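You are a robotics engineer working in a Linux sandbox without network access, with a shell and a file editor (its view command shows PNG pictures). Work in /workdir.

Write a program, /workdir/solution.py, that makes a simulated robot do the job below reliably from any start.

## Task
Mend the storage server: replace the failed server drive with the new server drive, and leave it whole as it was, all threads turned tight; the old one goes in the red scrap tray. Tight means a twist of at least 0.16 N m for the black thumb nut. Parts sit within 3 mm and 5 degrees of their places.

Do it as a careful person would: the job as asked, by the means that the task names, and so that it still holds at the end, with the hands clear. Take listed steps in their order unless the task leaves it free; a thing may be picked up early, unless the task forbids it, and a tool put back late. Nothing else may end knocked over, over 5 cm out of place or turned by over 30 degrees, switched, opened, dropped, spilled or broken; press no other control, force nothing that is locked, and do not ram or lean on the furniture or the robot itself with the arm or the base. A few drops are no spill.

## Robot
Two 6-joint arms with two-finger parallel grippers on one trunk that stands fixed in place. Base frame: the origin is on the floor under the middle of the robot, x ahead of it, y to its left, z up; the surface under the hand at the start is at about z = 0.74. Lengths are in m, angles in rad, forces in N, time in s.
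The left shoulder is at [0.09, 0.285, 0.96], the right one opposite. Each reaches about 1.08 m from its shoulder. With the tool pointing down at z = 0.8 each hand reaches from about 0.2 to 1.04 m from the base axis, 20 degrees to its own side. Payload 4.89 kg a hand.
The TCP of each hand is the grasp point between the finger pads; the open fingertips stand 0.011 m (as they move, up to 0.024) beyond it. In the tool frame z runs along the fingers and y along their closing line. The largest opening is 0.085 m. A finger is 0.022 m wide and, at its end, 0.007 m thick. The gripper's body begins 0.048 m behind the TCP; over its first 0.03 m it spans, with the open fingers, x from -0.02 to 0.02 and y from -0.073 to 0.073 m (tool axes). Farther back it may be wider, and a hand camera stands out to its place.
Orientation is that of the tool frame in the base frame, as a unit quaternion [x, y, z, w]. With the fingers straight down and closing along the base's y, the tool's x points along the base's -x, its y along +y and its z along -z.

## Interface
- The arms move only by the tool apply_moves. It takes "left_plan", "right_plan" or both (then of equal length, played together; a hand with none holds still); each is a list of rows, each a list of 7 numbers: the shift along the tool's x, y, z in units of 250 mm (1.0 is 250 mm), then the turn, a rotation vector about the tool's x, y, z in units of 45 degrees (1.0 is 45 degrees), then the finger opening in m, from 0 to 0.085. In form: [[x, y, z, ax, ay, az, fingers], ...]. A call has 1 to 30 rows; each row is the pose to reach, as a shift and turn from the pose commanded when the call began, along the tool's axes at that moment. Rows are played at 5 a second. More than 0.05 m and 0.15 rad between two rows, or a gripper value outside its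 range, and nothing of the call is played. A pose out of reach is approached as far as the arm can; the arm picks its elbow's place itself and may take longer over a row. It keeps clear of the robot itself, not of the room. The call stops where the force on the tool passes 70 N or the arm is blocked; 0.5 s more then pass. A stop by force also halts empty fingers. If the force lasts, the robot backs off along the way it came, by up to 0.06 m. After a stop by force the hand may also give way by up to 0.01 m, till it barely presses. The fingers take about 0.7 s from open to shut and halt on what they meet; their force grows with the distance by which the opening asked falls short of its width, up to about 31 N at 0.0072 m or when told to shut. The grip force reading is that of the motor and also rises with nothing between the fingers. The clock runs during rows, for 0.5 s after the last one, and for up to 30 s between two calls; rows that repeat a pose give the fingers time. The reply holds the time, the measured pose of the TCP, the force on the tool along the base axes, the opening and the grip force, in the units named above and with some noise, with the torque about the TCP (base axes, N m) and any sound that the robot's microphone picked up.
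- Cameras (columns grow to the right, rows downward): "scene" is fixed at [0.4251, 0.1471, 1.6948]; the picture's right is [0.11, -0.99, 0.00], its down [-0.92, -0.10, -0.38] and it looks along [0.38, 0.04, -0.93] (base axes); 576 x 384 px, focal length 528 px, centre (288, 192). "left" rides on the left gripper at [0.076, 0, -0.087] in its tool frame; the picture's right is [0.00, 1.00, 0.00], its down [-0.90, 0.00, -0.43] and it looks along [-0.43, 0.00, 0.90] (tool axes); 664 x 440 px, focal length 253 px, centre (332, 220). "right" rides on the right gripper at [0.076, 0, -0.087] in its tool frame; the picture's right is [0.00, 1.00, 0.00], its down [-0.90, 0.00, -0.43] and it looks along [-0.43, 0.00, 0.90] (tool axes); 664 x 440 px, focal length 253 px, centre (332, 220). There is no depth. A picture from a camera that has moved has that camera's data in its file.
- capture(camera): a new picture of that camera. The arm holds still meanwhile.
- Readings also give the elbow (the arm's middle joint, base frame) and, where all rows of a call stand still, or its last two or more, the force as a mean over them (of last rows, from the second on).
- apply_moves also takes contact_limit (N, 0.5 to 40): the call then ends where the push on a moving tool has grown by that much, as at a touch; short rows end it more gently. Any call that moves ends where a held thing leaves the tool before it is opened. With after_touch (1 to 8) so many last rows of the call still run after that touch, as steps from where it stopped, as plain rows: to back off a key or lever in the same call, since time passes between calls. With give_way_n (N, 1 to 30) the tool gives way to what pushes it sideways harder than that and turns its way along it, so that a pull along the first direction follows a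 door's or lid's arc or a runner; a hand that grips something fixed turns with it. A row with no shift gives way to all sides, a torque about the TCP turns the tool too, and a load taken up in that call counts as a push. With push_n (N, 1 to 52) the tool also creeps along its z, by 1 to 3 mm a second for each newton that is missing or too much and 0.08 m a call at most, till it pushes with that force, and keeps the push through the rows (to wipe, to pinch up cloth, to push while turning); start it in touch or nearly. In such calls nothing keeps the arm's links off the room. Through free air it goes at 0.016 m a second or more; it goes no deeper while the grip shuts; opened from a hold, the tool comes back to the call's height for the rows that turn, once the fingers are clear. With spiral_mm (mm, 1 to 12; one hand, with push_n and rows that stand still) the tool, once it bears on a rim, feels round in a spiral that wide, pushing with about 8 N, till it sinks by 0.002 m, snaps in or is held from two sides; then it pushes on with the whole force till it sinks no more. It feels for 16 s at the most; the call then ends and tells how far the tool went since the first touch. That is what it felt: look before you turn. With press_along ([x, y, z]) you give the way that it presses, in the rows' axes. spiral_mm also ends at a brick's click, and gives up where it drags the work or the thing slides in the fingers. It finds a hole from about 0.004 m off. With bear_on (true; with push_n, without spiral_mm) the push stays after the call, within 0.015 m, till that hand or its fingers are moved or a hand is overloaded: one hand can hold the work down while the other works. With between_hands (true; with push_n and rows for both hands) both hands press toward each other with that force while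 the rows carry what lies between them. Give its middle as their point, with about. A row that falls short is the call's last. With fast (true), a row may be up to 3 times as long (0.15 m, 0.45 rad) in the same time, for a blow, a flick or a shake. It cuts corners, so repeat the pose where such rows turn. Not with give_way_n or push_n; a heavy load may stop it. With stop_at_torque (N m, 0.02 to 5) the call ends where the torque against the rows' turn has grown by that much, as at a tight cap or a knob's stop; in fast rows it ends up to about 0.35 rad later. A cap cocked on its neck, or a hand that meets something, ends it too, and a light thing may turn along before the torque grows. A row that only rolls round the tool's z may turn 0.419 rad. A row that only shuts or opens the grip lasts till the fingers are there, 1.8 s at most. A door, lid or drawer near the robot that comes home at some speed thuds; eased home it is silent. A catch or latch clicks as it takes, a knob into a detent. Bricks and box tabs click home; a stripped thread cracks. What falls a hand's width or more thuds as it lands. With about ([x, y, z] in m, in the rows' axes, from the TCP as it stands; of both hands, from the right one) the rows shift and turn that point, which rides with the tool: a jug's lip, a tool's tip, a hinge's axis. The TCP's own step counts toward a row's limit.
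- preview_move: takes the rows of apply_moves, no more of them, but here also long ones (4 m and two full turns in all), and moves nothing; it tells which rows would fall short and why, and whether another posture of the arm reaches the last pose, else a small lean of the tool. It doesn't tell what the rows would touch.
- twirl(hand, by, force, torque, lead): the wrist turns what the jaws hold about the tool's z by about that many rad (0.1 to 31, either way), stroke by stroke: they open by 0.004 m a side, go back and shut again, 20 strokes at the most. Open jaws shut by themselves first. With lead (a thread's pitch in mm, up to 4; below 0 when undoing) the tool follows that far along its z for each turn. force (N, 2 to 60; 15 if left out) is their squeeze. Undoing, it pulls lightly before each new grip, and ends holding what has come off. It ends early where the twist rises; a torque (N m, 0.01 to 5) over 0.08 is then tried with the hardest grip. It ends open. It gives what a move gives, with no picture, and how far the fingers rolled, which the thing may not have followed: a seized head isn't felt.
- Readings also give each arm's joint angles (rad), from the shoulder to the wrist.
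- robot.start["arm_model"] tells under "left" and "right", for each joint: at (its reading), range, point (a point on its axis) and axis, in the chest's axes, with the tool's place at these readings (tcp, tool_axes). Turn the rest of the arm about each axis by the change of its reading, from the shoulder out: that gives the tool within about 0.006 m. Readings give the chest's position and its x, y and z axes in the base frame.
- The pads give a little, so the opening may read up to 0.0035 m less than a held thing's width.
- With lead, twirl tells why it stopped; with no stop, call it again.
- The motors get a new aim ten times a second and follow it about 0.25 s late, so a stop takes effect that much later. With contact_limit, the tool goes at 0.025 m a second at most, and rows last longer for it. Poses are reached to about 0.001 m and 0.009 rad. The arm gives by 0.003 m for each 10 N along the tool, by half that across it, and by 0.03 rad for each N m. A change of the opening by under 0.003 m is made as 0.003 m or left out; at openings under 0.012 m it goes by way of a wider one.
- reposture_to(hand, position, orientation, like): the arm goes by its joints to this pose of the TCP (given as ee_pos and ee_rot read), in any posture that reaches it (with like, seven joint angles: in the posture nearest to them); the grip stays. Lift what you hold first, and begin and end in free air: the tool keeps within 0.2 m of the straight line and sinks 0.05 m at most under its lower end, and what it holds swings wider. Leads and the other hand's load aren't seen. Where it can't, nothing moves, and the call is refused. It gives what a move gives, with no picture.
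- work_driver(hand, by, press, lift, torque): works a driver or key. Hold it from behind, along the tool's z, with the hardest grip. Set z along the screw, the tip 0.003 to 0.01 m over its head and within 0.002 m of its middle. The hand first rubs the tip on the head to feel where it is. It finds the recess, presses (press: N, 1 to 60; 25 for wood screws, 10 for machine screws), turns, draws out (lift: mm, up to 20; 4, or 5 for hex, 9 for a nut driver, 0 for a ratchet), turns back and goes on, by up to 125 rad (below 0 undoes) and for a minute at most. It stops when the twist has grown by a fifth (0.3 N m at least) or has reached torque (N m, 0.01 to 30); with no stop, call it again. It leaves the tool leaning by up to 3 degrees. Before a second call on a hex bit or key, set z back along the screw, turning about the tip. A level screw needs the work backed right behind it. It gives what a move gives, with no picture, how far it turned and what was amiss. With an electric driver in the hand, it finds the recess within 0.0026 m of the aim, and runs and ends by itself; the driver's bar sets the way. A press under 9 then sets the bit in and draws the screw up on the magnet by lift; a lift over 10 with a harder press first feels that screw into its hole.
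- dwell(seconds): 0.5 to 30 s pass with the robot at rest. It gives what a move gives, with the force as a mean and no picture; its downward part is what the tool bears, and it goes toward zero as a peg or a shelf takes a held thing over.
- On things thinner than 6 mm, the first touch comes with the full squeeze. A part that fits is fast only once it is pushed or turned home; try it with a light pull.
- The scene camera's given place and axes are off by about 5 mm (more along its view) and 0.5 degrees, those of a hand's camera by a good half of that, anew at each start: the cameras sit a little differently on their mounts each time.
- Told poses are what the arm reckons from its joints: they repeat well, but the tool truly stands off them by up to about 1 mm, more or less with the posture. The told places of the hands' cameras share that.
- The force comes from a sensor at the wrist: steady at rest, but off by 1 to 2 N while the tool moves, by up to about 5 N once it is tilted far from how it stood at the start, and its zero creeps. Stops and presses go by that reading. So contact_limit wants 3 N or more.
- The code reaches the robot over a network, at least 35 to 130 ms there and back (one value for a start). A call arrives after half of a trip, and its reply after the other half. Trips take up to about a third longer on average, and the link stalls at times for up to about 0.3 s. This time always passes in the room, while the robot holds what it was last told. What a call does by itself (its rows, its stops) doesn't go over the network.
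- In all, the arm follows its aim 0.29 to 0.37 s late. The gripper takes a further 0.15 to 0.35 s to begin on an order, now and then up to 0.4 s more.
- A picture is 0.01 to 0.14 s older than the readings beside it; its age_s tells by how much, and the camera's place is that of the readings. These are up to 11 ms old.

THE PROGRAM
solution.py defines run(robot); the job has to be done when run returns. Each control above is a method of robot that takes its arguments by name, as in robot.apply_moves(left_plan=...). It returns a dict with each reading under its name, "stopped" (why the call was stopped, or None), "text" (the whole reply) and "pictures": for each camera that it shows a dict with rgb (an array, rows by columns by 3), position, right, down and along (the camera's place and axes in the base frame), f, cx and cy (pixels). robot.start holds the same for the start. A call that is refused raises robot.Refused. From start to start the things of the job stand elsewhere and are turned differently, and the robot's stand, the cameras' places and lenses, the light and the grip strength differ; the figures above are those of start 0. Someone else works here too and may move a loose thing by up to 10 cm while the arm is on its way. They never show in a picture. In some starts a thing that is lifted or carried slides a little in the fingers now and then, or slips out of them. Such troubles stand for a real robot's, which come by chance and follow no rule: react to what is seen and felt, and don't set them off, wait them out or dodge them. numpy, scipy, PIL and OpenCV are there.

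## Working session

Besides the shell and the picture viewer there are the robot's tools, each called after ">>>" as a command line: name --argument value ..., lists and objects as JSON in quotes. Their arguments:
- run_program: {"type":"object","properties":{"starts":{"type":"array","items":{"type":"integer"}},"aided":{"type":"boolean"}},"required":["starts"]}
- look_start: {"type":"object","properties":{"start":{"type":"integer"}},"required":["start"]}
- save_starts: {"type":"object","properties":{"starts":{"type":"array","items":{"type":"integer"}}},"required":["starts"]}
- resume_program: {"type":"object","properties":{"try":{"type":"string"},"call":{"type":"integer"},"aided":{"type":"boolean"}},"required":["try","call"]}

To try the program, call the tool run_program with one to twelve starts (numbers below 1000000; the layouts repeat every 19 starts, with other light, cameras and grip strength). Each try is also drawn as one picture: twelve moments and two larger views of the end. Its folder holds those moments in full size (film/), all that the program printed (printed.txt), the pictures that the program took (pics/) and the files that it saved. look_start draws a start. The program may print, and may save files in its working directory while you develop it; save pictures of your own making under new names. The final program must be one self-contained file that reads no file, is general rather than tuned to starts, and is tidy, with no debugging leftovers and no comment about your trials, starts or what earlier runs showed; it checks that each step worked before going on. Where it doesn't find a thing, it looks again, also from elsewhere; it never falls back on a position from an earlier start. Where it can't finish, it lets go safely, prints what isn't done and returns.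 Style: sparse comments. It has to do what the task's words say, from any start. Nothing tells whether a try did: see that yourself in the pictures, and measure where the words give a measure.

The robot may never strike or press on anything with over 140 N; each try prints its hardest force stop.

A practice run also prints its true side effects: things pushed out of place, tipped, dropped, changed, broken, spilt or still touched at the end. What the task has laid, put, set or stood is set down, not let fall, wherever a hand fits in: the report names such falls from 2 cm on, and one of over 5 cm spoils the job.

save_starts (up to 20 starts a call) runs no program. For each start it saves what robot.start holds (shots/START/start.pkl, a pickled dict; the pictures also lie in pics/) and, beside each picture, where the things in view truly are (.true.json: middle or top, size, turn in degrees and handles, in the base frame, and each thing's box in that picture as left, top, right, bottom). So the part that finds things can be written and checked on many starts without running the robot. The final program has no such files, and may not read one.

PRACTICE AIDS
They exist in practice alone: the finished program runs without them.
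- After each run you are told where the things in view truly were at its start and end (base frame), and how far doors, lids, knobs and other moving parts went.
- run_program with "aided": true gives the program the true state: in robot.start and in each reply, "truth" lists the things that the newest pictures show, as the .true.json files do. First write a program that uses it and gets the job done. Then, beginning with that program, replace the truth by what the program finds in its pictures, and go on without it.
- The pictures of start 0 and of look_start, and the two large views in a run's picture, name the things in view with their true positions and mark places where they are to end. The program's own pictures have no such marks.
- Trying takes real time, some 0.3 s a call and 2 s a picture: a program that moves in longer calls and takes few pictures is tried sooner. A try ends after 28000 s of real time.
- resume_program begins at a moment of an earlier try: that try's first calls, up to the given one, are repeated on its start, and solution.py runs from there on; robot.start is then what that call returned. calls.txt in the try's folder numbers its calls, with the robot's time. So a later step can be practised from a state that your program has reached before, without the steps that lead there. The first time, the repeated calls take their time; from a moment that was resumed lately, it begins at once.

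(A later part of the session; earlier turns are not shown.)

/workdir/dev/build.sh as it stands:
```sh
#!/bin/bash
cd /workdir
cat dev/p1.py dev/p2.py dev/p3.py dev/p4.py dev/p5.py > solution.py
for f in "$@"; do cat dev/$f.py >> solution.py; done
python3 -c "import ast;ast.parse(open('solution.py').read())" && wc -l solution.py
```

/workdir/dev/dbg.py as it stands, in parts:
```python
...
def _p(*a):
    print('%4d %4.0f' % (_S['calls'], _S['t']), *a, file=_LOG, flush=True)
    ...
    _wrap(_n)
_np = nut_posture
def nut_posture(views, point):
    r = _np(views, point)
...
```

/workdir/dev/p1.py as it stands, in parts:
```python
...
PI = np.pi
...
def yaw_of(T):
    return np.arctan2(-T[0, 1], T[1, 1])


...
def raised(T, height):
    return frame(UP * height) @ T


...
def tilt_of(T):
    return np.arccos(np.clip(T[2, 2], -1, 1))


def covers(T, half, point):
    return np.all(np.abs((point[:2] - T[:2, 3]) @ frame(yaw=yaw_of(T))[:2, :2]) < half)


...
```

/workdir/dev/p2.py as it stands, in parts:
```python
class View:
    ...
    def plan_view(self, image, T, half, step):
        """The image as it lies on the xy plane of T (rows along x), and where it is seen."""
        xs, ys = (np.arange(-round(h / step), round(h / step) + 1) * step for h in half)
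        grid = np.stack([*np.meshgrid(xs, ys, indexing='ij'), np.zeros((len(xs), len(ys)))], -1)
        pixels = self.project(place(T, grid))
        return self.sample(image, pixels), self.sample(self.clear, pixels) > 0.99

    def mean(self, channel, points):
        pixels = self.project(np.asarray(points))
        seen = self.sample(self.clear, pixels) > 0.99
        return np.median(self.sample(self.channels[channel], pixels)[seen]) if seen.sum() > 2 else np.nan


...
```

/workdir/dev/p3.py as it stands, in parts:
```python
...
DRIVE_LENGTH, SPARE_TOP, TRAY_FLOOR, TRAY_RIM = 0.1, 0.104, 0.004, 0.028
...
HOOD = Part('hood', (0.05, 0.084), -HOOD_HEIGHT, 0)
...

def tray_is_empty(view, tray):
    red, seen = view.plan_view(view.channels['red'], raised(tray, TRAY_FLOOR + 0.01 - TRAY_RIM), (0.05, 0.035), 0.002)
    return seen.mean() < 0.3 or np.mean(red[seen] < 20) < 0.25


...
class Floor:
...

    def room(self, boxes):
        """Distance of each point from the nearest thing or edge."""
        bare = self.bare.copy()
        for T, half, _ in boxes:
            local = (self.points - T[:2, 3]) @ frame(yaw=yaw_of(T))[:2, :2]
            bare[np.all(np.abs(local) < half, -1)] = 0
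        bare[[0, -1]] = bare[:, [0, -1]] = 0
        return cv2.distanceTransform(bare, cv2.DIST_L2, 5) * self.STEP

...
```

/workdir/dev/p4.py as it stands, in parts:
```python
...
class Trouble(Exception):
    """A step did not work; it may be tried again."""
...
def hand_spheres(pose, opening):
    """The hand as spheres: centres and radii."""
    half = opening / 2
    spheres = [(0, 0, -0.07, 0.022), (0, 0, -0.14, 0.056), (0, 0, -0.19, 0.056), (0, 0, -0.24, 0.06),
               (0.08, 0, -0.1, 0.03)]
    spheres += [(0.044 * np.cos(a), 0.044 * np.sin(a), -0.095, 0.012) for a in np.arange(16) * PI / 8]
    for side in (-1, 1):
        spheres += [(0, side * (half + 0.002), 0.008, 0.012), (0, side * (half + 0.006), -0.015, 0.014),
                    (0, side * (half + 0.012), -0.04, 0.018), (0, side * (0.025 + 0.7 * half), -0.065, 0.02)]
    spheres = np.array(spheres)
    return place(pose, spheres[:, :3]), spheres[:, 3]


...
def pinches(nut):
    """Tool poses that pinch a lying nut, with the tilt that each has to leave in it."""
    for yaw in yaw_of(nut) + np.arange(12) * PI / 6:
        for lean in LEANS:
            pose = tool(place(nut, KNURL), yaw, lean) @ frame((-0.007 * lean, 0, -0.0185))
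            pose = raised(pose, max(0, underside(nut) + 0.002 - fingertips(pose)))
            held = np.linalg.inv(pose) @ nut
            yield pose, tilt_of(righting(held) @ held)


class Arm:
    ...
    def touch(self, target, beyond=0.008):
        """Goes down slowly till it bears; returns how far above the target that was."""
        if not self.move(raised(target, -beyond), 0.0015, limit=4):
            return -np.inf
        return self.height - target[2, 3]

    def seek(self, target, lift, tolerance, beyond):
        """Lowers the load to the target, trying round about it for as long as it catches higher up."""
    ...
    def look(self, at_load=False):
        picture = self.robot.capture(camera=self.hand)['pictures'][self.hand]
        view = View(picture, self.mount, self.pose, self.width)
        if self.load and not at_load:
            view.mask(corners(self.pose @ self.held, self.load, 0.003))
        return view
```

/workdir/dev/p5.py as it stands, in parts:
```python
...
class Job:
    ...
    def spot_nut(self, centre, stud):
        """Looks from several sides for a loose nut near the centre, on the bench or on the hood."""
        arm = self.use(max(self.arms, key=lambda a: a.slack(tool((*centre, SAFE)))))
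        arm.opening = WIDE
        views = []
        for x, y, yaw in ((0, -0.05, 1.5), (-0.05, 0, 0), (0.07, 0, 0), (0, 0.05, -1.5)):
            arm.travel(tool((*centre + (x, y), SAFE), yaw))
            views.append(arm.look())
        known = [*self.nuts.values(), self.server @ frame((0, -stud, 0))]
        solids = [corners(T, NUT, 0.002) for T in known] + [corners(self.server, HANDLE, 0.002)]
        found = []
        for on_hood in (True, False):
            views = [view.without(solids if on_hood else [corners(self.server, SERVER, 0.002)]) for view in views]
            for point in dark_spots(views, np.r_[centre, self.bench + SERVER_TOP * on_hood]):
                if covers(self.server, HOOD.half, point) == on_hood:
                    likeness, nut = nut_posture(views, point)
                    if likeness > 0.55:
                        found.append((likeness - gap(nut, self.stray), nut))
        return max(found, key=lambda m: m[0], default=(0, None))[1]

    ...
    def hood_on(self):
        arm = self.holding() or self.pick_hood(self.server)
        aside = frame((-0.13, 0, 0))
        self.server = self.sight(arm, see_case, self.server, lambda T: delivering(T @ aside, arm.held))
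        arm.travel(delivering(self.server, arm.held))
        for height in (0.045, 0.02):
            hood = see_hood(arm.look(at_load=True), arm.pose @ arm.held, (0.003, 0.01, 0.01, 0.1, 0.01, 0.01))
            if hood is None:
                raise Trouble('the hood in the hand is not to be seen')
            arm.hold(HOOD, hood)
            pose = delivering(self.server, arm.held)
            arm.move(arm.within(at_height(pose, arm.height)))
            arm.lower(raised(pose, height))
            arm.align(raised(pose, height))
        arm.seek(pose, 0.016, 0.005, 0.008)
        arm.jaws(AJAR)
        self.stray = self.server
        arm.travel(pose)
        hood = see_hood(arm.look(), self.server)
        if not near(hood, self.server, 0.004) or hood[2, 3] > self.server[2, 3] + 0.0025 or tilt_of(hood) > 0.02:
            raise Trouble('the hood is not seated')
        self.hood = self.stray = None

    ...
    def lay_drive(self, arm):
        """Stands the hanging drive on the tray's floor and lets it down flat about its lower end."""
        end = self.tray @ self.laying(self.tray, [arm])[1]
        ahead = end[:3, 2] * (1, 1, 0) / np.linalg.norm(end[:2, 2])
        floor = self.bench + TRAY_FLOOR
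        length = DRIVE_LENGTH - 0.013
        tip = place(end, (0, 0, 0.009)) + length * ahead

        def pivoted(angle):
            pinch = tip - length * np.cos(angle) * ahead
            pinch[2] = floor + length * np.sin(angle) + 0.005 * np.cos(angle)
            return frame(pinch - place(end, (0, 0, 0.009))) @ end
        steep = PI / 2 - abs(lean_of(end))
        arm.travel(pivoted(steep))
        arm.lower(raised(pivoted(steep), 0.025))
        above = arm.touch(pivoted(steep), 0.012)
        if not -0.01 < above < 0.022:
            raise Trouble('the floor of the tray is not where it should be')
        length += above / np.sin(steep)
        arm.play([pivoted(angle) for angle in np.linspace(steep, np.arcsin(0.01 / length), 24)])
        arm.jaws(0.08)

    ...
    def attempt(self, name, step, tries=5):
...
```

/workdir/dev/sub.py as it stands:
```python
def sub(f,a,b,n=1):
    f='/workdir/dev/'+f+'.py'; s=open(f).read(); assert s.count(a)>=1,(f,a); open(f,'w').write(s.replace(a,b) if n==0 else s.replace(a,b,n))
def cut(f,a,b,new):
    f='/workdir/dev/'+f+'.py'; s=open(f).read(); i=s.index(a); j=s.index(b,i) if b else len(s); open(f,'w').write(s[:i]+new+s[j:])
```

```bash
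cd /workdir; cat > dev/N <<'E'
#!/bin/bash
# condensed log of nut recoveries
awk -v a=$2 -v b=$3 '(($1+0>=a && $1+0<=b) || ($1=="=====" && p)){p=1; print} ($1+0>b){p=0}' /workdir/runs/$1/log.txt | grep -v "travel<spot_nut\|move<rise\|LOOK v[0-9]* *$\|travel<park\|posture.*\] 0\.[0-3]" | sed 's/ ln -\?0 / /; s/<attempt[a-z<]*//; s/  */ /g; s/move<//; s/ F \[[^]]*\]//' | cut -c1-${4:-150}
E
chmod +x dev/N; dev/N 020_start23 61 80; echo; dev/N 020_start36 60 86; echo;  dev/N 020_start35 61 137
```

```text
 61 323 l run<<module> (468.1 122.1 896.8 | 45.7) ln 29 w 23.9 g 33 HELD b nut [ 1. -0. 19.] tilt 29
===== drop a (477.0 131.7 872.2 | 45.8) 0.5
 62 325 l jaws<run<<module> (468.1 122.2 896.8 | 45.7) ln 29 w 40.0 g 0 heard: thud
===== step 6 recover
 65 329 LOOK v019 nut(478 127 751|-16 tilt 42)
 71 338 posture [477. 125.7 740.3] 0.81 (482.4 132.1 744.3 | -130.0) tilt 41
 71 338 posture [651. 329.7 740.3] 0.50 (646.0 330.0 744.3 | 30.0) tilt 41
 72 351 l travel<pinch_nut (474.8 124.1 930.1 | 49.9) ln 17 w 40.5 g 0
 73 356 l lower<pinch_nut (475.5 124.1 842.8 | 49.8) ln 17 w 40.5 g 0
 74 360 l lower<pinch_nut (475.2 124.0 793.6 | 49.7) ln 17 w 40.5 g 0 touch
 75 361 l lower<pinch_nut (475.1 124.0 797.9 | 49.8) ln 17 w 40.5 g 0
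 76 362 l lower<pinch_nut (475.1 123.1 794.9 | 50.3) ln 17 w 40.5 g 0 touch
 77 364 l lower<pinch_nut (475.3 123.1 799.0 | 50.2) ln 17 w 40.5 g 0
===== recover: something is in the way

 60 315 l run<<module> (704.9 171.2 871.6 | -28.0) ln 28 w 23.3 g 37 HELD b nut [-0. 0. 19.] tilt 28
===== drop a (716.6 164.9 846.8 | -53.8) 0.5
 61 317 l jaws<run<<module> (704.9 171.3 871.6 | -27.9) ln 29 w 40.3 g 0 heard: thud
===== step 6 recover
 64 323 LOOK v019 nut(-1195 207 12|-85 tilt 90)
 66 327 LOOK v020 nut(-1375 190 12|96 tilt 90)
 70 333 posture [916.6 -13.1 740.3] 0.46 (915.5 -9.8 744.3 | -30.0) tilt 41
 70 333 posture [654.6 362.9 740.3] 0.62 (653.6 352.9 752.0 | 90.0) tilt 90
 70 333 posture [680.6 356.9 740.3] 0.59 (682.6 371.9 752.0 | -90.0) tilt 90
 79 357 posture [657.6 362.9 740.3] 0.60 (654.6 365.9 740.3 | -0.0) tilt 0
 79 357 posture [689.6 392.9 740.3] 0.59 (684.1 383.6 752.0 | 80.0) tilt 90
 79 357 posture [685.6 364.9 740.3] 0.59 (683.6 363.4 740.3 | -0.0) tilt 0
 80 367 l travel<pinch_nut (654.2 365.4 930.2 | 0.1) w 40.0 g 0
 81 372 l lower<pinch_nut (654.7 365.9 842.2 | -0.0) w 40.0 g 0
 82 375 l lower<pinch_nut (654.7 365.9 790.1 | -0.0) w 40.0 g 0
 83 378 l touch<pinch_nut (654.6 366.0 781.2 | 0.0) w 40.3 g 0 touch
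 84 379 l pinch_nut<recover_nut (654.6 366.0 783.3 | 0.0) w 40.0 g 0
 85 381 l jaws<grasp<pinch_nut (654.6 366.0 783.3 | 0.0) w 0.0 g 28 HELD drive [ 75. -205. -10.] tilt 0
 86 383 l jaws<grasp<pinch_nut (654.6 365.9 783.3 | 0.0) w 40.0 g 0
===== recover: the fingers missed the nut

 61 327 l run<<module> (680.4 112.6 829.4 | 24.0) ln 29 w 23.1 g 32 HELD b nut [-1. 1. 19.] tilt 29
===== drop a (692.8 118.3 804.7 | 49.5) 0.5
 62 329 l jaws<run<<module> (680.3 112.6 829.4 | 24.0) ln 29 w 40.3 g 0
===== step 6 recover
 65 334 LOOK v019 nut(617 147 752|191 tilt 90)
 71 343 posture [618.8 144.3 739.8] 0.75 (626.6 148.2 751.5 | -170.0) tilt 90
 71 343 posture [680.8 308.3 739.8] 0.60 (683.3 312.3 739.8 | -0.0) tilt 0
 71 343 posture [544.8 260.3 739.8] 0.43 (538.8 262.3 757.8 | -0.0) tilt 180
 80 365 posture [616.6 144.2 739.8] 0.81 (626.4 148.2 751.5 | -170.0) tilt 90
 80 365 posture [686.6 348.2 739.8] 0.52 (677.1 342.7 751.5 | -0.0) tilt 90
 81 376 l travel<pinch_nut (615.3 146.0 929.9 | 40.0) w 39.9 g 0
 82 381 l lower<pinch_nut (614.9 146.1 841.8 | 40.0) w 39.9 g 0
 83 384 l lower<pinch_nut (615.2 146.4 790.1 | 40.0) w 39.9 g 0
 84 388 l touch<pinch_nut (614.9 146.5 770.0 | 40.0) w 39.9 g 0
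 85 389 l jaws<grasp<pinch_nut (614.9 146.5 770.1 | 40.0) w 26.9 g 31 HELD b nut [-2. -1. 18.] tilt 90
 86 391 l pinch_nut<recover_nut (614.8 146.6 781.8 | 40.0) w 26.9 g 32 HELD b nut [-2. -1. 19.] tilt 90
 88 397 l travel<set_down (594.0 163.7 930.1 | 0.0) ln -46 w 26.5 g 32 HELD b nut [-2. -2. 18.] tilt 47
 89 402 l lower<set_down (593.9 163.4 845.4 | -0.0) ln -46 w 0.0 g 26 HELD b nut [-87. 35. 42.] tilt 150 heard: thud stopped in row 22 (left hand): th
===== recover: the nut slipped out of the fingers
 90 403 l jaws<release<back_off (594.0 163.4 845.2 | -0.0) ln -46 w 14.7 g 0
 93 409 LOOK v027 nut(624 199 754|116 tilt 150)
 99 418 posture [623.4 197.3 739.8] 0.79 (624.9 199.8 757.8 | -0.0) tilt 180
 99 418 posture [649.4 335.3 739.8] 0.64 (666.4 345.3 751.5 | 180.0) tilt 90
 108 440 posture [624.9 197.8 739.8] 0.79 (622.6 192.8 743.8 | 80.0) tilt 41
 108 440 posture [688.9 345.8 739.8] 0.47 (676.9 341.8 751.5 | -0.0) tilt 90
 109 448 l travel<pinch_nut (623.4 200.3 929.9 | -99.9) w 39.7 g 0
 110 453 l lower<pinch_nut (623.7 200.3 842.2 | -99.9) w 39.7 g 0
 111 456 l lower<pinch_nut (624.0 200.5 790.7 | -99.9) w 39.7 g 0
 112 460 l touch<pinch_nut (624.1 200.4 771.0 | -99.9) w 39.7 g 0
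 113 461 l jaws<grasp<pinch_nut (624.1 200.3 771.1 | -99.9) w 23.1 g 32 HELD b nut [-2. 0. 16.] tilt 142
 114 463 l pinch_nut<recover_nut (623.8 200.5 782.9 | -99.9) w 23.1 g 32 HELD b nut [-3. -0. 16.] tilt 142
 116 470 l travel<set_down (593.7 162.5 929.7 | 0.0) ln -46 w 23.1 g 32 HELD b nut [-2. 1. 17.] tilt 96
 117 475 l lower<set_down (594.0 163.1 842.4 | 0.0) ln -46 w 23.1 g 32 HELD b nut [-2. -0. 16.] tilt 96
 118 479 l lower<set_down (593.6 163.3 782.7 | 0.0) ln -46 w 23.1 g 32 HELD b nut [-2. -0. 16.] tilt 96
 119 483 l touch<set_down (594.0 162.9 765.1 | 0.0) ln -46 w 23.1 g 31 HELD b nut [-1. 0. 16.] tilt 96 touch
 120 484 l jaws<set_down<put_nut (594.0 162.9 765.1 | 0.0) ln -46 w 40.3 g 0
 121 486 l put_nut<recover_nut (593.9 163.2 805.5 | -0.1) ln -46 w 40.3 g 0
 124 493 LOOK v035 nut(584 159 752|180 tilt 90)
 130 502 posture [584.5 158.7 739.8] 0.84 (594.0 159.7 751.5 | 180.0) tilt 90
 130 502 posture [646.5 340.7 739.8] 0.64 (665.3 343.2 751.5 | 170.0) tilt 90
 131 511 l travel<pinch_nut (576.3 159.2 930.3 | 0.0) ln 31 w 39.7 g 0
 132 516 l lower<pinch_nut (576.3 159.5 844.1 | -0.1) ln 31 w 39.7 g 0
 133 520 l lower<pinch_nut (576.5 159.7 789.2 | -0.1) ln 31 w 39.7 g 0
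 134 523 l touch<pinch_nut (576.4 159.6 769.2 | -0.1) ln 31 w 39.7 g 0
 135 525 l jaws<grasp<pinch_nut (576.2 159.7 769.2 | -0.1) ln 32 w 23.9 g 32 HELD b nut [ 2. 0. 19.] tilt 90
 136 527 l pinch_nut<recover_nut (575.9 159.7 780.9 | -0.1) ln 32 w 23.9 g 32 HELD b nut [ 2. 0. 19.] tilt 90
===== recover: the nut slipped out of the fingers
===== recovered False
===== step 7 drawing back
```

```bash
cd /workdir; dev/L 020_start23 73 77 200;  dev/L 020_start35 135 139 300; dev/N 020_start37 61 362 120 | grep -v "lower<\|travel<\|jaws<set_down\|put_nut<\|pinch_nut<recover" | cut -c1-110
```

```text
 73 356 l move<lower<pinch_nut (475.5 124.1 842.8 | 49.8) ln 17 F [-0.1 -0.3 -0.1] w 40.5 g 0
 74 360 l move<lower<pinch_nut (475.2 124.0 793.6 | 49.7) ln 17 F [-0.1 -0.3 -0.6] w 40.5 g 0 touch
 75 361 l move<lower<pinch_nut (475.1 124.0 797.9 | 49.8) ln 17 F [ 0.1 -0.1 -1.1] w 40.5 g 0
 76 362 l move<lower<pinch_nut (475.1 123.1 794.9 | 50.3) ln 17 F [-0.8 0.2 -1.3] w 40.5 g 0 touch
 77 364 l move<lower<pinch_nut (475.3 123.1 799.0 | 50.2) ln 17 F [-0.4 -0.2 -1.1] w 40.5 g 0
 135 525 l jaws<grasp<pinch_nut (576.2 159.7 769.2 | -0.1) ln 32 F [ 0.3 -1.9 0.3] w 23.9 g 32 HELD b nut [ 2. 0. 19.] tilt 90
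 136 527 l move<pinch_nut<recover_nut (575.9 159.7 780.9 | -0.1) ln 32 F [-0.5 -1.9 -0.9] w 23.9 g 32 HELD b nut [ 2. 0. 19.] tilt 90
 137 529 l move<rise<travel (576.4 159.7 893.5 | -0.1) ln 32 F [-0.3 -1.8 -0.6] w 0.0 g 26 HELD drive [ 47. -106. 88.] tilt 0 stopped in row 7 (left hand): the held thing left the tool; the commanded pose is now the measured one
 138 530 l jaws<release<back_off (576.4 159.7 893.7 | -0.1) ln 32 F [-0.4 -1.8 -0.6] w 14.7 g 0
 139 532 l move<rise<back_off (576.1 159.6 930.1 | -0.1) ln 32 F [-0.1 -1.9 -0.5] w 14.7 g 0
 61 324 l run<<module> (539.7 102.4 866.2 | -7.6) ln 29 w 23.2 g 37 HELD b nut [-0. -0. 19.] tilt 29
===== drop a (553.3 100.2 841.6 | -8.0) 0.5
 62 326 l jaws<run<<module> (539.7 102.4 866.3 | -7.6) ln 29 w 40.3 g 0 heard: thud
===== step 6 recover
 65 331 LOOK v019 nut(510 111 749|-78 tilt 180)
 71 341 posture [509.3 108.2 739.7] 0.90 (509.8 110.2 757.7 | -0.0) tilt 180
 71 341 posture [441.3 -77.8 739.7] 0.50 (432.5 -83.7 751.4 | 10.0) tilt 90
 71 341 posture [709.3 -51.8 739.7] 0.46 (719.3 -45.8 751.4 | -90.0) tilt 90
 80 364 posture [509.8 108.2 739.7] 0.93 (509.8 110.7 757.7 | -0.0) tilt 180
 80 364 posture [585.8 220.2 739.7] 0.40 (594.8 213.7 751.4 | 90.0) tilt 90
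 80 364 posture [439.8 -69.8 739.7] 0.43 (440.3 -86.3 751.4 | 90.0) tilt 90
 80 364 posture [437.8 290.2 739.7] 0.43 (438.3 291.7 757.7 | -0.0) tilt 180
 84 389 l touch<pinch_nut (503.5 110.7 768.3 | 0.2) ln 31 w 40.0 g 0
 85 391 l jaws<grasp<pinch_nut (503.5 110.8 768.5 | 0.2) ln 31 w 23.2 g 37 HELD b nut [ 5. 0. 20.] tilt 180
 91 412 l touch<set_down (501.7 92.1 764.6 | -86.1) ln -46 w 23.2 g 37 HELD b nut [ 6. 0. 17.] tilt 105 touch
 97 425 LOOK v027 nut(501 106 752|-87 tilt 90)
 103 434 posture [500.4 106.6 739.7] 0.85 (500.4 97.1 751.4 | 90.0) tilt 90
 103 434 posture [586.4 220.6 739.7] 0.43 (598.4 234.5 751.4 | -100.0) tilt 90
 107 457 l touch<pinch_nut (500.0 115.2 769.2 | -90.0) ln 31 w 40.3 g 0
 108 459 l jaws<grasp<pinch_nut (500.0 115.2 769.3 | -90.0) ln 31 w 23.2 g 37 HELD b nut [ 1. 0. 20.] tilt 90
===== recover: the nut slipped out of the fingers
 113 470 l jaws<release<back_off (501.2 96.6 914.5 | -86.1) ln -46 w 14.8 g 0
 132 515 posture [ 545.8 -152.5 739.7] 0.78 (544.3 -151.5 757.7 | -0.0) tilt 180
 132 515 posture [ 443.8 -184.5 739.7] 0.45 (431.8 -174.5 751.4 | -0.0) tilt 90
 132 515 posture [ 443.8 -168.5 739.7] 0.52 (431.3 -166.5 751.4 | -0.0) tilt 90
 132 515 posture [441.8 -66.5 739.7] 0.48 (431.3 -70.5 751.4 | -0.0) tilt 90
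 132 515 posture [441.8 93.5 739.7] 0.49 (431.3 103.5 751.4 | -0.0) tilt 90
 132 515 posture [ 559.8 -148.5 739.7] 0.48 (541.0 -156.9 751.4 | 40.0) tilt 90
 132 515 posture [747.8 -50.5 739.7] 0.42 (743.7 -44.7 743.7 | -130.0) tilt 41
 132 515 posture [443.8 109.5 739.7] 0.58 (431.3 110.5 751.4 | -0.0) tilt 90
 141 540 posture [ 542.3 -153.5 739.7] 0.91 (543.8 -151.0 757.7 | -0.0) tilt 180
 141 540 posture [440.3 36.5 739.7] 0.47 (437.8 32.0 757.7 | -0.0) tilt 180
 141 540 posture [440.3 26.5 739.7] 0.47 (437.8 32.0 757.7 | -0.0) tilt 180
 141 540 posture [742.3 -51.5 739.7] 0.47 (751.8 -45.0 751.4 | 180.0) tilt 90
 146 568 l touch<pinch_nut (537.5 -151.0 768.4 | -0.1) ln 32 w 40.3 g 0
 147 569 l jaws<grasp<pinch_nut (537.5 -150.9 768.4 | 0.0) ln 32 w 24.1 g 37 HELD b nut [ 5. 0. 20.] tilt 180
 153 591 l touch<set_down (501.9 52.5 764.7 | -86.0) ln -46 w 24.1 g 37 HELD b nut [ 4. 0. 20.] tilt 102 touch
 159 604 LOOK v043 nut(510 68 752|93 tilt 90)
 165 613 posture [508.4 68.6 739.7] 0.86 (509.4 58.6 751.4 | 90.0) tilt 90
 165 613 posture [584.4 220.6 739.7] 0.42 (582.9 235.1 751.4 | -90.0) tilt 90
 169 636 l touch<pinch_nut (509.4 76.4 769.0 | -90.2) ln 32 w 40.3 g 0
 170 638 l jaws<grasp<pinch_nut (509.4 76.4 768.9 | -90.2) ln 32 w 23.2 g 37 HELD b nut [ 2. -0. 19.] tilt 90
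 176 658 l touch<set_down (501.2 57.3 764.8 | -85.9) ln -46 w 23.2 g 37 HELD b nut [ 2. -0. 20.] tilt 13 touch
 182 671 LOOK v047 nut(500 70 749|49)
 188 680 posture [500.4 68.6 739.7] 0.84 (499.9 70.6 739.7 | -0.0) tilt 0
 188 680 posture [584.4 220.6 739.7] 0.41 (578.1 229.5 743.7 | -40.0) tilt 41
===== recovered True
 190 692 see_nut (499.9 70.4 739.7 | -0.0) 
 193 702 l approach<pick_nut (499.2 70.4 802.5 | -0.0) w 40.0 g 0
 194 702 see_nut (500.2 70.2 739.7 | -0.0) 
 195 703 l approach<pick_nut (500.3 70.7 802.6 | -0.0) w 40.0 g 0
 197 707 l jaws<grasp<pick_nut (500.5 70.5 767.7 | -0.0) w 23.5 g 36 HELD b nut [ 0. 1. 19.] tilt 0
===== drop b (629.3 93.3 905.1 | 28.0) 0.5
 200 714 l jaws<run<<module> (617.5 87.2 929.8 | 27.9) ln 29 w 40.3 g 0 heard: thud
===== step 7 recover
 202 717 LOOK v053 nut(684 149 751|133 tilt 42)
 208 726 posture [683.3 147.3 739.7] 0.47 (691.9 145.7 743.7 | 160.0) tilt 41
 217 752 posture [ 443.8 -184.5 739.7] 0.45 (432.0 -176.5 751.4 | 10.0) tilt 90
 217 752 posture [ 443.8 -168.5 739.7] 0.53 (431.8 -167.0 751.4 | -0.0) tilt 90
 217 752 posture [441.8 -64.5 739.7] 0.49 (431.3 -71.5 751.4 | -0.0) tilt 90
 217 752 posture [441.8 93.5 739.7] 0.49 (431.3 103.5 751.4 | -0.0) tilt 90
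 217 752 posture [441.8 5.5 739.7] 0.43 (431.3 5.5 751.4 | -0.0) tilt 90
 217 752 posture [751.8 -50.5 739.7] 0.40 (746.7 -44.7 743.7 | -130.0) tilt 41
 217 752 posture [441.8 109.5 739.7] 0.58 (431.8 111.0 751.4 | -0.0) tilt 90
 226 779 posture [431.8 297. 739.7] 0.40 (434.3 300.0 751.4 | -90.0) tilt 90
 235 805 posture [791.9 329. 739.7] 0.47 (787.1 326.2 743.7 | 50.0) tilt 41
 235 805 posture [701.9 329. 739.7] 0.40 (713.4 331.0 751.4 | 180.0) tilt 90
 235 805 posture [747.9 329. 739.7] 0.40 (742.6 326.2 743.7 | 50.0) tilt 41
 235 805 posture [687.9 151. 739.7] 0.65 (692.0 144.2 743.7 | 150.0) tilt 41
 244 827 posture [748. 328.2 739.7] 0.43 (738.5 337.0 751.4 | -30.0) tilt 90
 244 827 posture [684. 152.2 739.7] 0.65 (692.5 147.4 743.7 | 170.0) tilt 41
 248 848 l touch<pinch_nut (689.2 153.2 770.1 | 49.9) ln -32 w 40.0 g 0
 249 850 l jaws<grasp<pinch_nut (689.2 153.2 770.2 | 49.9) ln -32 w 26.4 g 36 HELD b nut [-5. 2. 19.] tilt 43
 255 872 l touch<set_down (511.4 132.1 768.3 | -85.8) ln -46 w 26.4 g 37 HELD b nut [-5. 1. 20.] tilt 39 touch
 261 885 LOOK v073 nut(512 146 751|-2 tilt 42)
 267 894 posture [510.4 146.6 739.7] 0.84 (517.5 144.0 743.7 | 160.0) tilt 41
 267 894 posture [696.4 330.6 739.7] 0.48 (696.1 327.3 743.7 | 40.0) tilt 41
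 267 894 posture [442.4 310.6 739.7] 0.41 (438.4 315.1 757.7 | -0.0) tilt 180
 267 894 posture [438.4 320.6 739.7] 0.42 (438.4 325.6 757.7 | -0.0) tilt 180
 271 917 l touch<pinch_nut (510.0 147.0 770.6 | -19.9) w 40.0 g 0
 272 918 l jaws<grasp<pinch_nut (509.9 147.1 770.6 | -19.9) w 23.5 g 37 HELD b nut [-2. -0. 20.] tilt 43
 278 939 l touch<set_down (501.4 129.8 764.7 | -85.9) ln -46 w 23.5 g 37 HELD b nut [-3. 0. 20.] tilt 3 touch
 284 952 LOOK v077 nut(501 143 749|-64)
 290 961 posture [500.4 140.6 739.7] 0.82 (500.4 142.6 739.7 | -0.0) tilt 0
 290 961 posture [438.4 -37.4 739.7] 0.40 (439.9 -54.4 751.4 | 90.0) tilt 90
 290 961 posture [700.4 332.6 739.7] 0.42 (695.1 340.6 751.4 | -60.0) tilt 90
===== recovered True
 292 972 see_nut (500.5 142.6 739.7 | 0.0) 
 295 982 l approach<pick_nut (500.8 142.4 803.0 | -0.1) w 39.7 g 0
 296 982 see_nut (500.9 142.4 739.7 | -0.0) 
 297 983 l approach<pick_nut (500.8 142.4 803.0 | -0.1) w 39.7 g 0
 299 988 l jaws<grasp<pick_nut (500.6 142.7 767.8 | -0.1) w 24.1 g 37 HELD b nut [-0. 0. 19.] tilt 0
===== drop c (547.9 123.8 901.6 | -55.9) 0.0
 302 995 l jaws<run<<module> (548.2 124.3 929.7 | -56.1) w 40.0 g 0 heard: thud
===== step 8 recover
 304 1000 LOOK v083 nut(513 120 749|142 tilt 180)
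 310 1009 posture [513.9 117.8 739.7] 0.89 (513.4 119.8 757.7 | -0.0) tilt 180
 310 1009 posture [439.9 -54.2 739.7] 0.48 (438.9 -59.2 757.7 | -0.0) tilt 180
 310 1009 posture [699.9 323.8 739.7] 0.48 (695.6 327.4 743.7 | 40.0) tilt 41
 310 1009 posture [743.9 323.8 739.7] 0.51 (739.9 329.5 743.7 | 30.0) tilt 41
 314 1031 l touch<pinch_nut (506.8 120.0 767.7 | -0.0) ln 31 w 40.0 g 0
 315 1033 l jaws<grasp<pinch_nut (506.8 120.0 767.7 | -0.0) ln 31 w 23.5 g 37 HELD b nut [ 4. 0. 19.] tilt 180
 321 1054 l touch<set_down (502.4 102.7 764.6 | -86.1) ln -46 w 23.5 g 36 HELD b nut [ 4. -0. 20.] tilt 103 to
 327 1067 LOOK v087 nut(501 117 752|94 tilt 90)
 333 1077 posture [500.4 116.6 739.7] 0.85 (501.9 107.8 751.4 | 100.0) tilt 90
 333 1077 posture [700.4 322.6 739.7] 0.49 (696.1 327.8 743.7 | 40.0) tilt 41
 337 1099 l touch<pinch_nut (498.7 125.7 769.2 | -80.2) ln 32 w 40.3 g 0
 338 1100 l jaws<grasp<pinch_nut (498.7 125.7 769.2 | -79.6) ln 32 w 23.2 g 37 HELD b nut [ 1. -0. 20.] tilt 8
 344 1121 l touch<set_down (501.8 106.7 764.7 | -85.7) ln -46 w 23.2 g 37 HELD b nut [ 2. 0. 20.] tilt 12 touc
 350 1134 LOOK v091 nut(501 120 749|139)
 356 1143 posture [500.4 118.6 739.7] 0.82 (500.9 120.1 739.7 | -0.0) tilt 0
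===== recovered True
 358 1156 see_nut (500.6 119.9 739.7 | 0.0) 
 361 1165 l approach<pick_nut (500.8 119.9 802.6 | -0.1) w 40.0 g 0
 362 1165 LOOK v096 nut(576 136 749|137)
 362 1165 see_nut None 
```

```bash
cd /workdir; grep -h "posture" runs/020*/log.txt | awk '{for(i=1;i<=NF;i++) if($i ~ /\]$/){print $(i+1); break}}' | sort -n | awk '$1>0.5' | uniq -c | tr '\n' ';'; echo; dev/N 020_start33 132 184 | grep "LOOK\|posture.*\] 0.[5-9]\|grasp" ; dev/N 020_start34 60 200 | grep "LOOK\|posture.*\] 0.[5-9]\|grasp\|===="
cd dev; cat > /tmp/e.py <<'E'
from sub import *
sub('p4',"(0, side * (0.025 + 0.7 * half), -0.065, 0.02)]","(0, side * (0.044 + half / 4), -0.065, 0.02)]")
sub('p4',"    for yaw in yaw_of(nut) + np.arange(12) * PI / 6:","    count = 4 if 0.1 < tilt_of(nut) < 3 else 12\n    for yaw in yaw_of(nut) + np.arange(count) * 2 * PI / count:")
sub('p3','''    def room(self, boxes):''','''    def is_bare(self, point):
        return self.bare.flat[np.linalg.norm(self.points - point[:2], axis=-1).argmin()]

    def room(self, boxes):''')
sub('p5','''                    if likeness > 0.55:
''','''                    plain = self.floor.is_bare(point) or covers(self.server, np.add(HOOD.half, 0.06), point)
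                    if likeness > (0.55 if plain else 0.72):
''')
sub('p5','''        arm.seek(pose, 0.016, 0.005, 0.008)
''','''        if arm.seek(pose, 0.016, 0.005, 0.008) < -0.006:
            raise Trouble('the hood has missed the server')
''')
sub('p5','''        above = arm.touch(pivoted(steep), 0.012)
''','''        if not tray_is_there(arm.look(), self.tray):
            raise Trouble('the tray has moved')
        above = arm.touch(pivoted(steep), 0.012)
''')
sub('p3','''def tray_is_empty(view, tray):
    red, seen = view.plan_view(view.channels['red'], raised(tray, TRAY_FLOOR + 0.01 - TRAY_RIM), (0.05, 0.035), 0.002)
    return seen.mean() < 0.3 or np.mean(red[seen] < 20) < 0.25
''','''def redness(view, T, half):
    """The share of red in a level patch, as far as it is in view."""
    red, seen = view.plan_view(view.channels['red'], T, half, 0.002)
    return np.mean(red[seen] > 20) if seen.mean() > 0.2 else 1.0


def tray_is_there(view, tray):
    return redness(view, tray, (0.072, 0.057)) > 0.85


def tray_is_empty(view, tray):
    return redness(view, raised(tray, TRAY_FLOOR + 0.01 - TRAY_RIM), (0.05, 0.035)) > 0.75
''')
sub('dbg',"_np = nut_posture\n","""_red = redness
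def redness(*a):
    r = _red(*a); _p('      redness %.2f' % r); return r
_np = nut_posture
""")
E
PYTHONPATH=. python3 /tmp/e.py; cd ..; dev/build.sh dbg
```

```text
      1 0.51;      2 0.52;      1 0.53;      1 0.56;      2 0.57;      7 0.58;      9 0.59;      3 0.60;      2 0.62;      2 0.63;      2 0.64;      2 0.65;      2 0.72;      1 0.73;      1 0.74;      2 0.75;      1 0.78;      3 0.79;      2 0.81;      3 0.82;      1 0.83;      3 0.84;      2 0.85;      1 0.86;      1 0.89;      1 0.90;      1 0.91;      1 0.93;
 135 505 LOOK v033 nut(1036 381 12|-17 tilt 90)
 168 588 posture [609.3 258.2 739.6] 0.56 (605.3 252.7 751.3 | 90.0) tilt 90
 168 588 posture [631.3 254.2 739.6] 0.63 (631.8 250.3 751.3 | 80.0) tilt 90
 177 611 posture [637.8 296.3 739.6] 0.57 (636.3 286.2 743.6 | 90.0) tilt 41
 177 611 posture [637.8 262.3 739.6] 0.58 (634.3 263.8 739.6 | -0.0) tilt 0
 177 611 posture [603.8 266.3 739.6] 0.59 (604.3 265.8 739.6 | -0.0) tilt 0
 183 635 l jaws<grasp<pinch_nut (604.3 265.6 783.7 | 0.1) w 0.0 g 26 HELD drive [ -14. -188. -11.] tilt 0
 184 636 l jaws<grasp<pinch_nut (604.3 265.6 783.7 | 0.1) w 40.0 g 0
===== drop a (592.1 90.4 872.8 | -80.8) 0.0
===== step 6 recover
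 64 319 LOOK v019 nut(592 91 749|253)
 70 328 posture [594.1 90.4 739.7] 0.72 (592.6 91.4 739.7 | -0.0) tilt 0
 75 351 l jaws<grasp<pinch_nut (592.9 91.4 769.5 | 0.1) w 23.2 g 41 HELD b nut [ 2. 0. 21.] tilt 0
 86 379 LOOK v023 nut(591 91 749|253)
 92 388 posture [591.7 88.7 739.7] 0.72 (591.7 90.7 739.7 | -0.0) tilt 0
===== recovered True
 101 414 l jaws<grasp<pick_nut (591.7 90.9 768.1 | 28.7) w 23.2 g 40 HELD b nut [ 1. 0. 19.] tilt 0
===== drop b (673.3 33.3 908.7 | 32.0) -0.7
===== step 7 recover
 106 423 LOOK v029 nut(667 26 867|-77)
 112 432 posture [667.3 25.3 857.7] 0.79 (667.8 26.3 857.7 | -0.0) tilt 0
 116 449 l jaws<grasp<pinch_nut (667.8 25.8 887.3 | -0.1) w 23.2 g 41 HELD b nut [ 1. 0. 20.] tilt 0
 127 476 LOOK v033 nut(591 90 749|-76)
 133 485 posture [593.7 88.7 739.7] 0.73 (592.2 90.2 739.7 | -0.0) tilt 0
===== recovered True
 142 511 l jaws<grasp<pick_nut (593.0 90.8 767.4 | 28.7) w 23.2 g 41 HELD b nut [ 2. 0. 18.] tilt 0
===== drop c (610.2 63.7 909.7 | 21.4) -0.7
===== step 8 recover
 147 520 LOOK v039 nut(1099 -1387 12|210 tilt 90)
 180 603 posture [758.5 311.3 739.7] 0.59 (755.0 316.3 739.7 | -0.0) tilt 0
 189 625 posture [787. 310.3 739.7] 0.58 (775.7 315.3 751.4 | -10.0) tilt 90
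 195 649 l jaws<grasp<pinch_nut (792.8 312.7 786.1 | -9.9) ln -31 w 0.0 g 30 HELD drive [ -32. -169. -29.] tilt 0
 196 651 l jaws<grasp<pinch_nut (792.8 312.7 786.1 | -9.9) ln -31 w 40.0 g 0
===== recover: the fingers missed the nut
1575 solution.py
```

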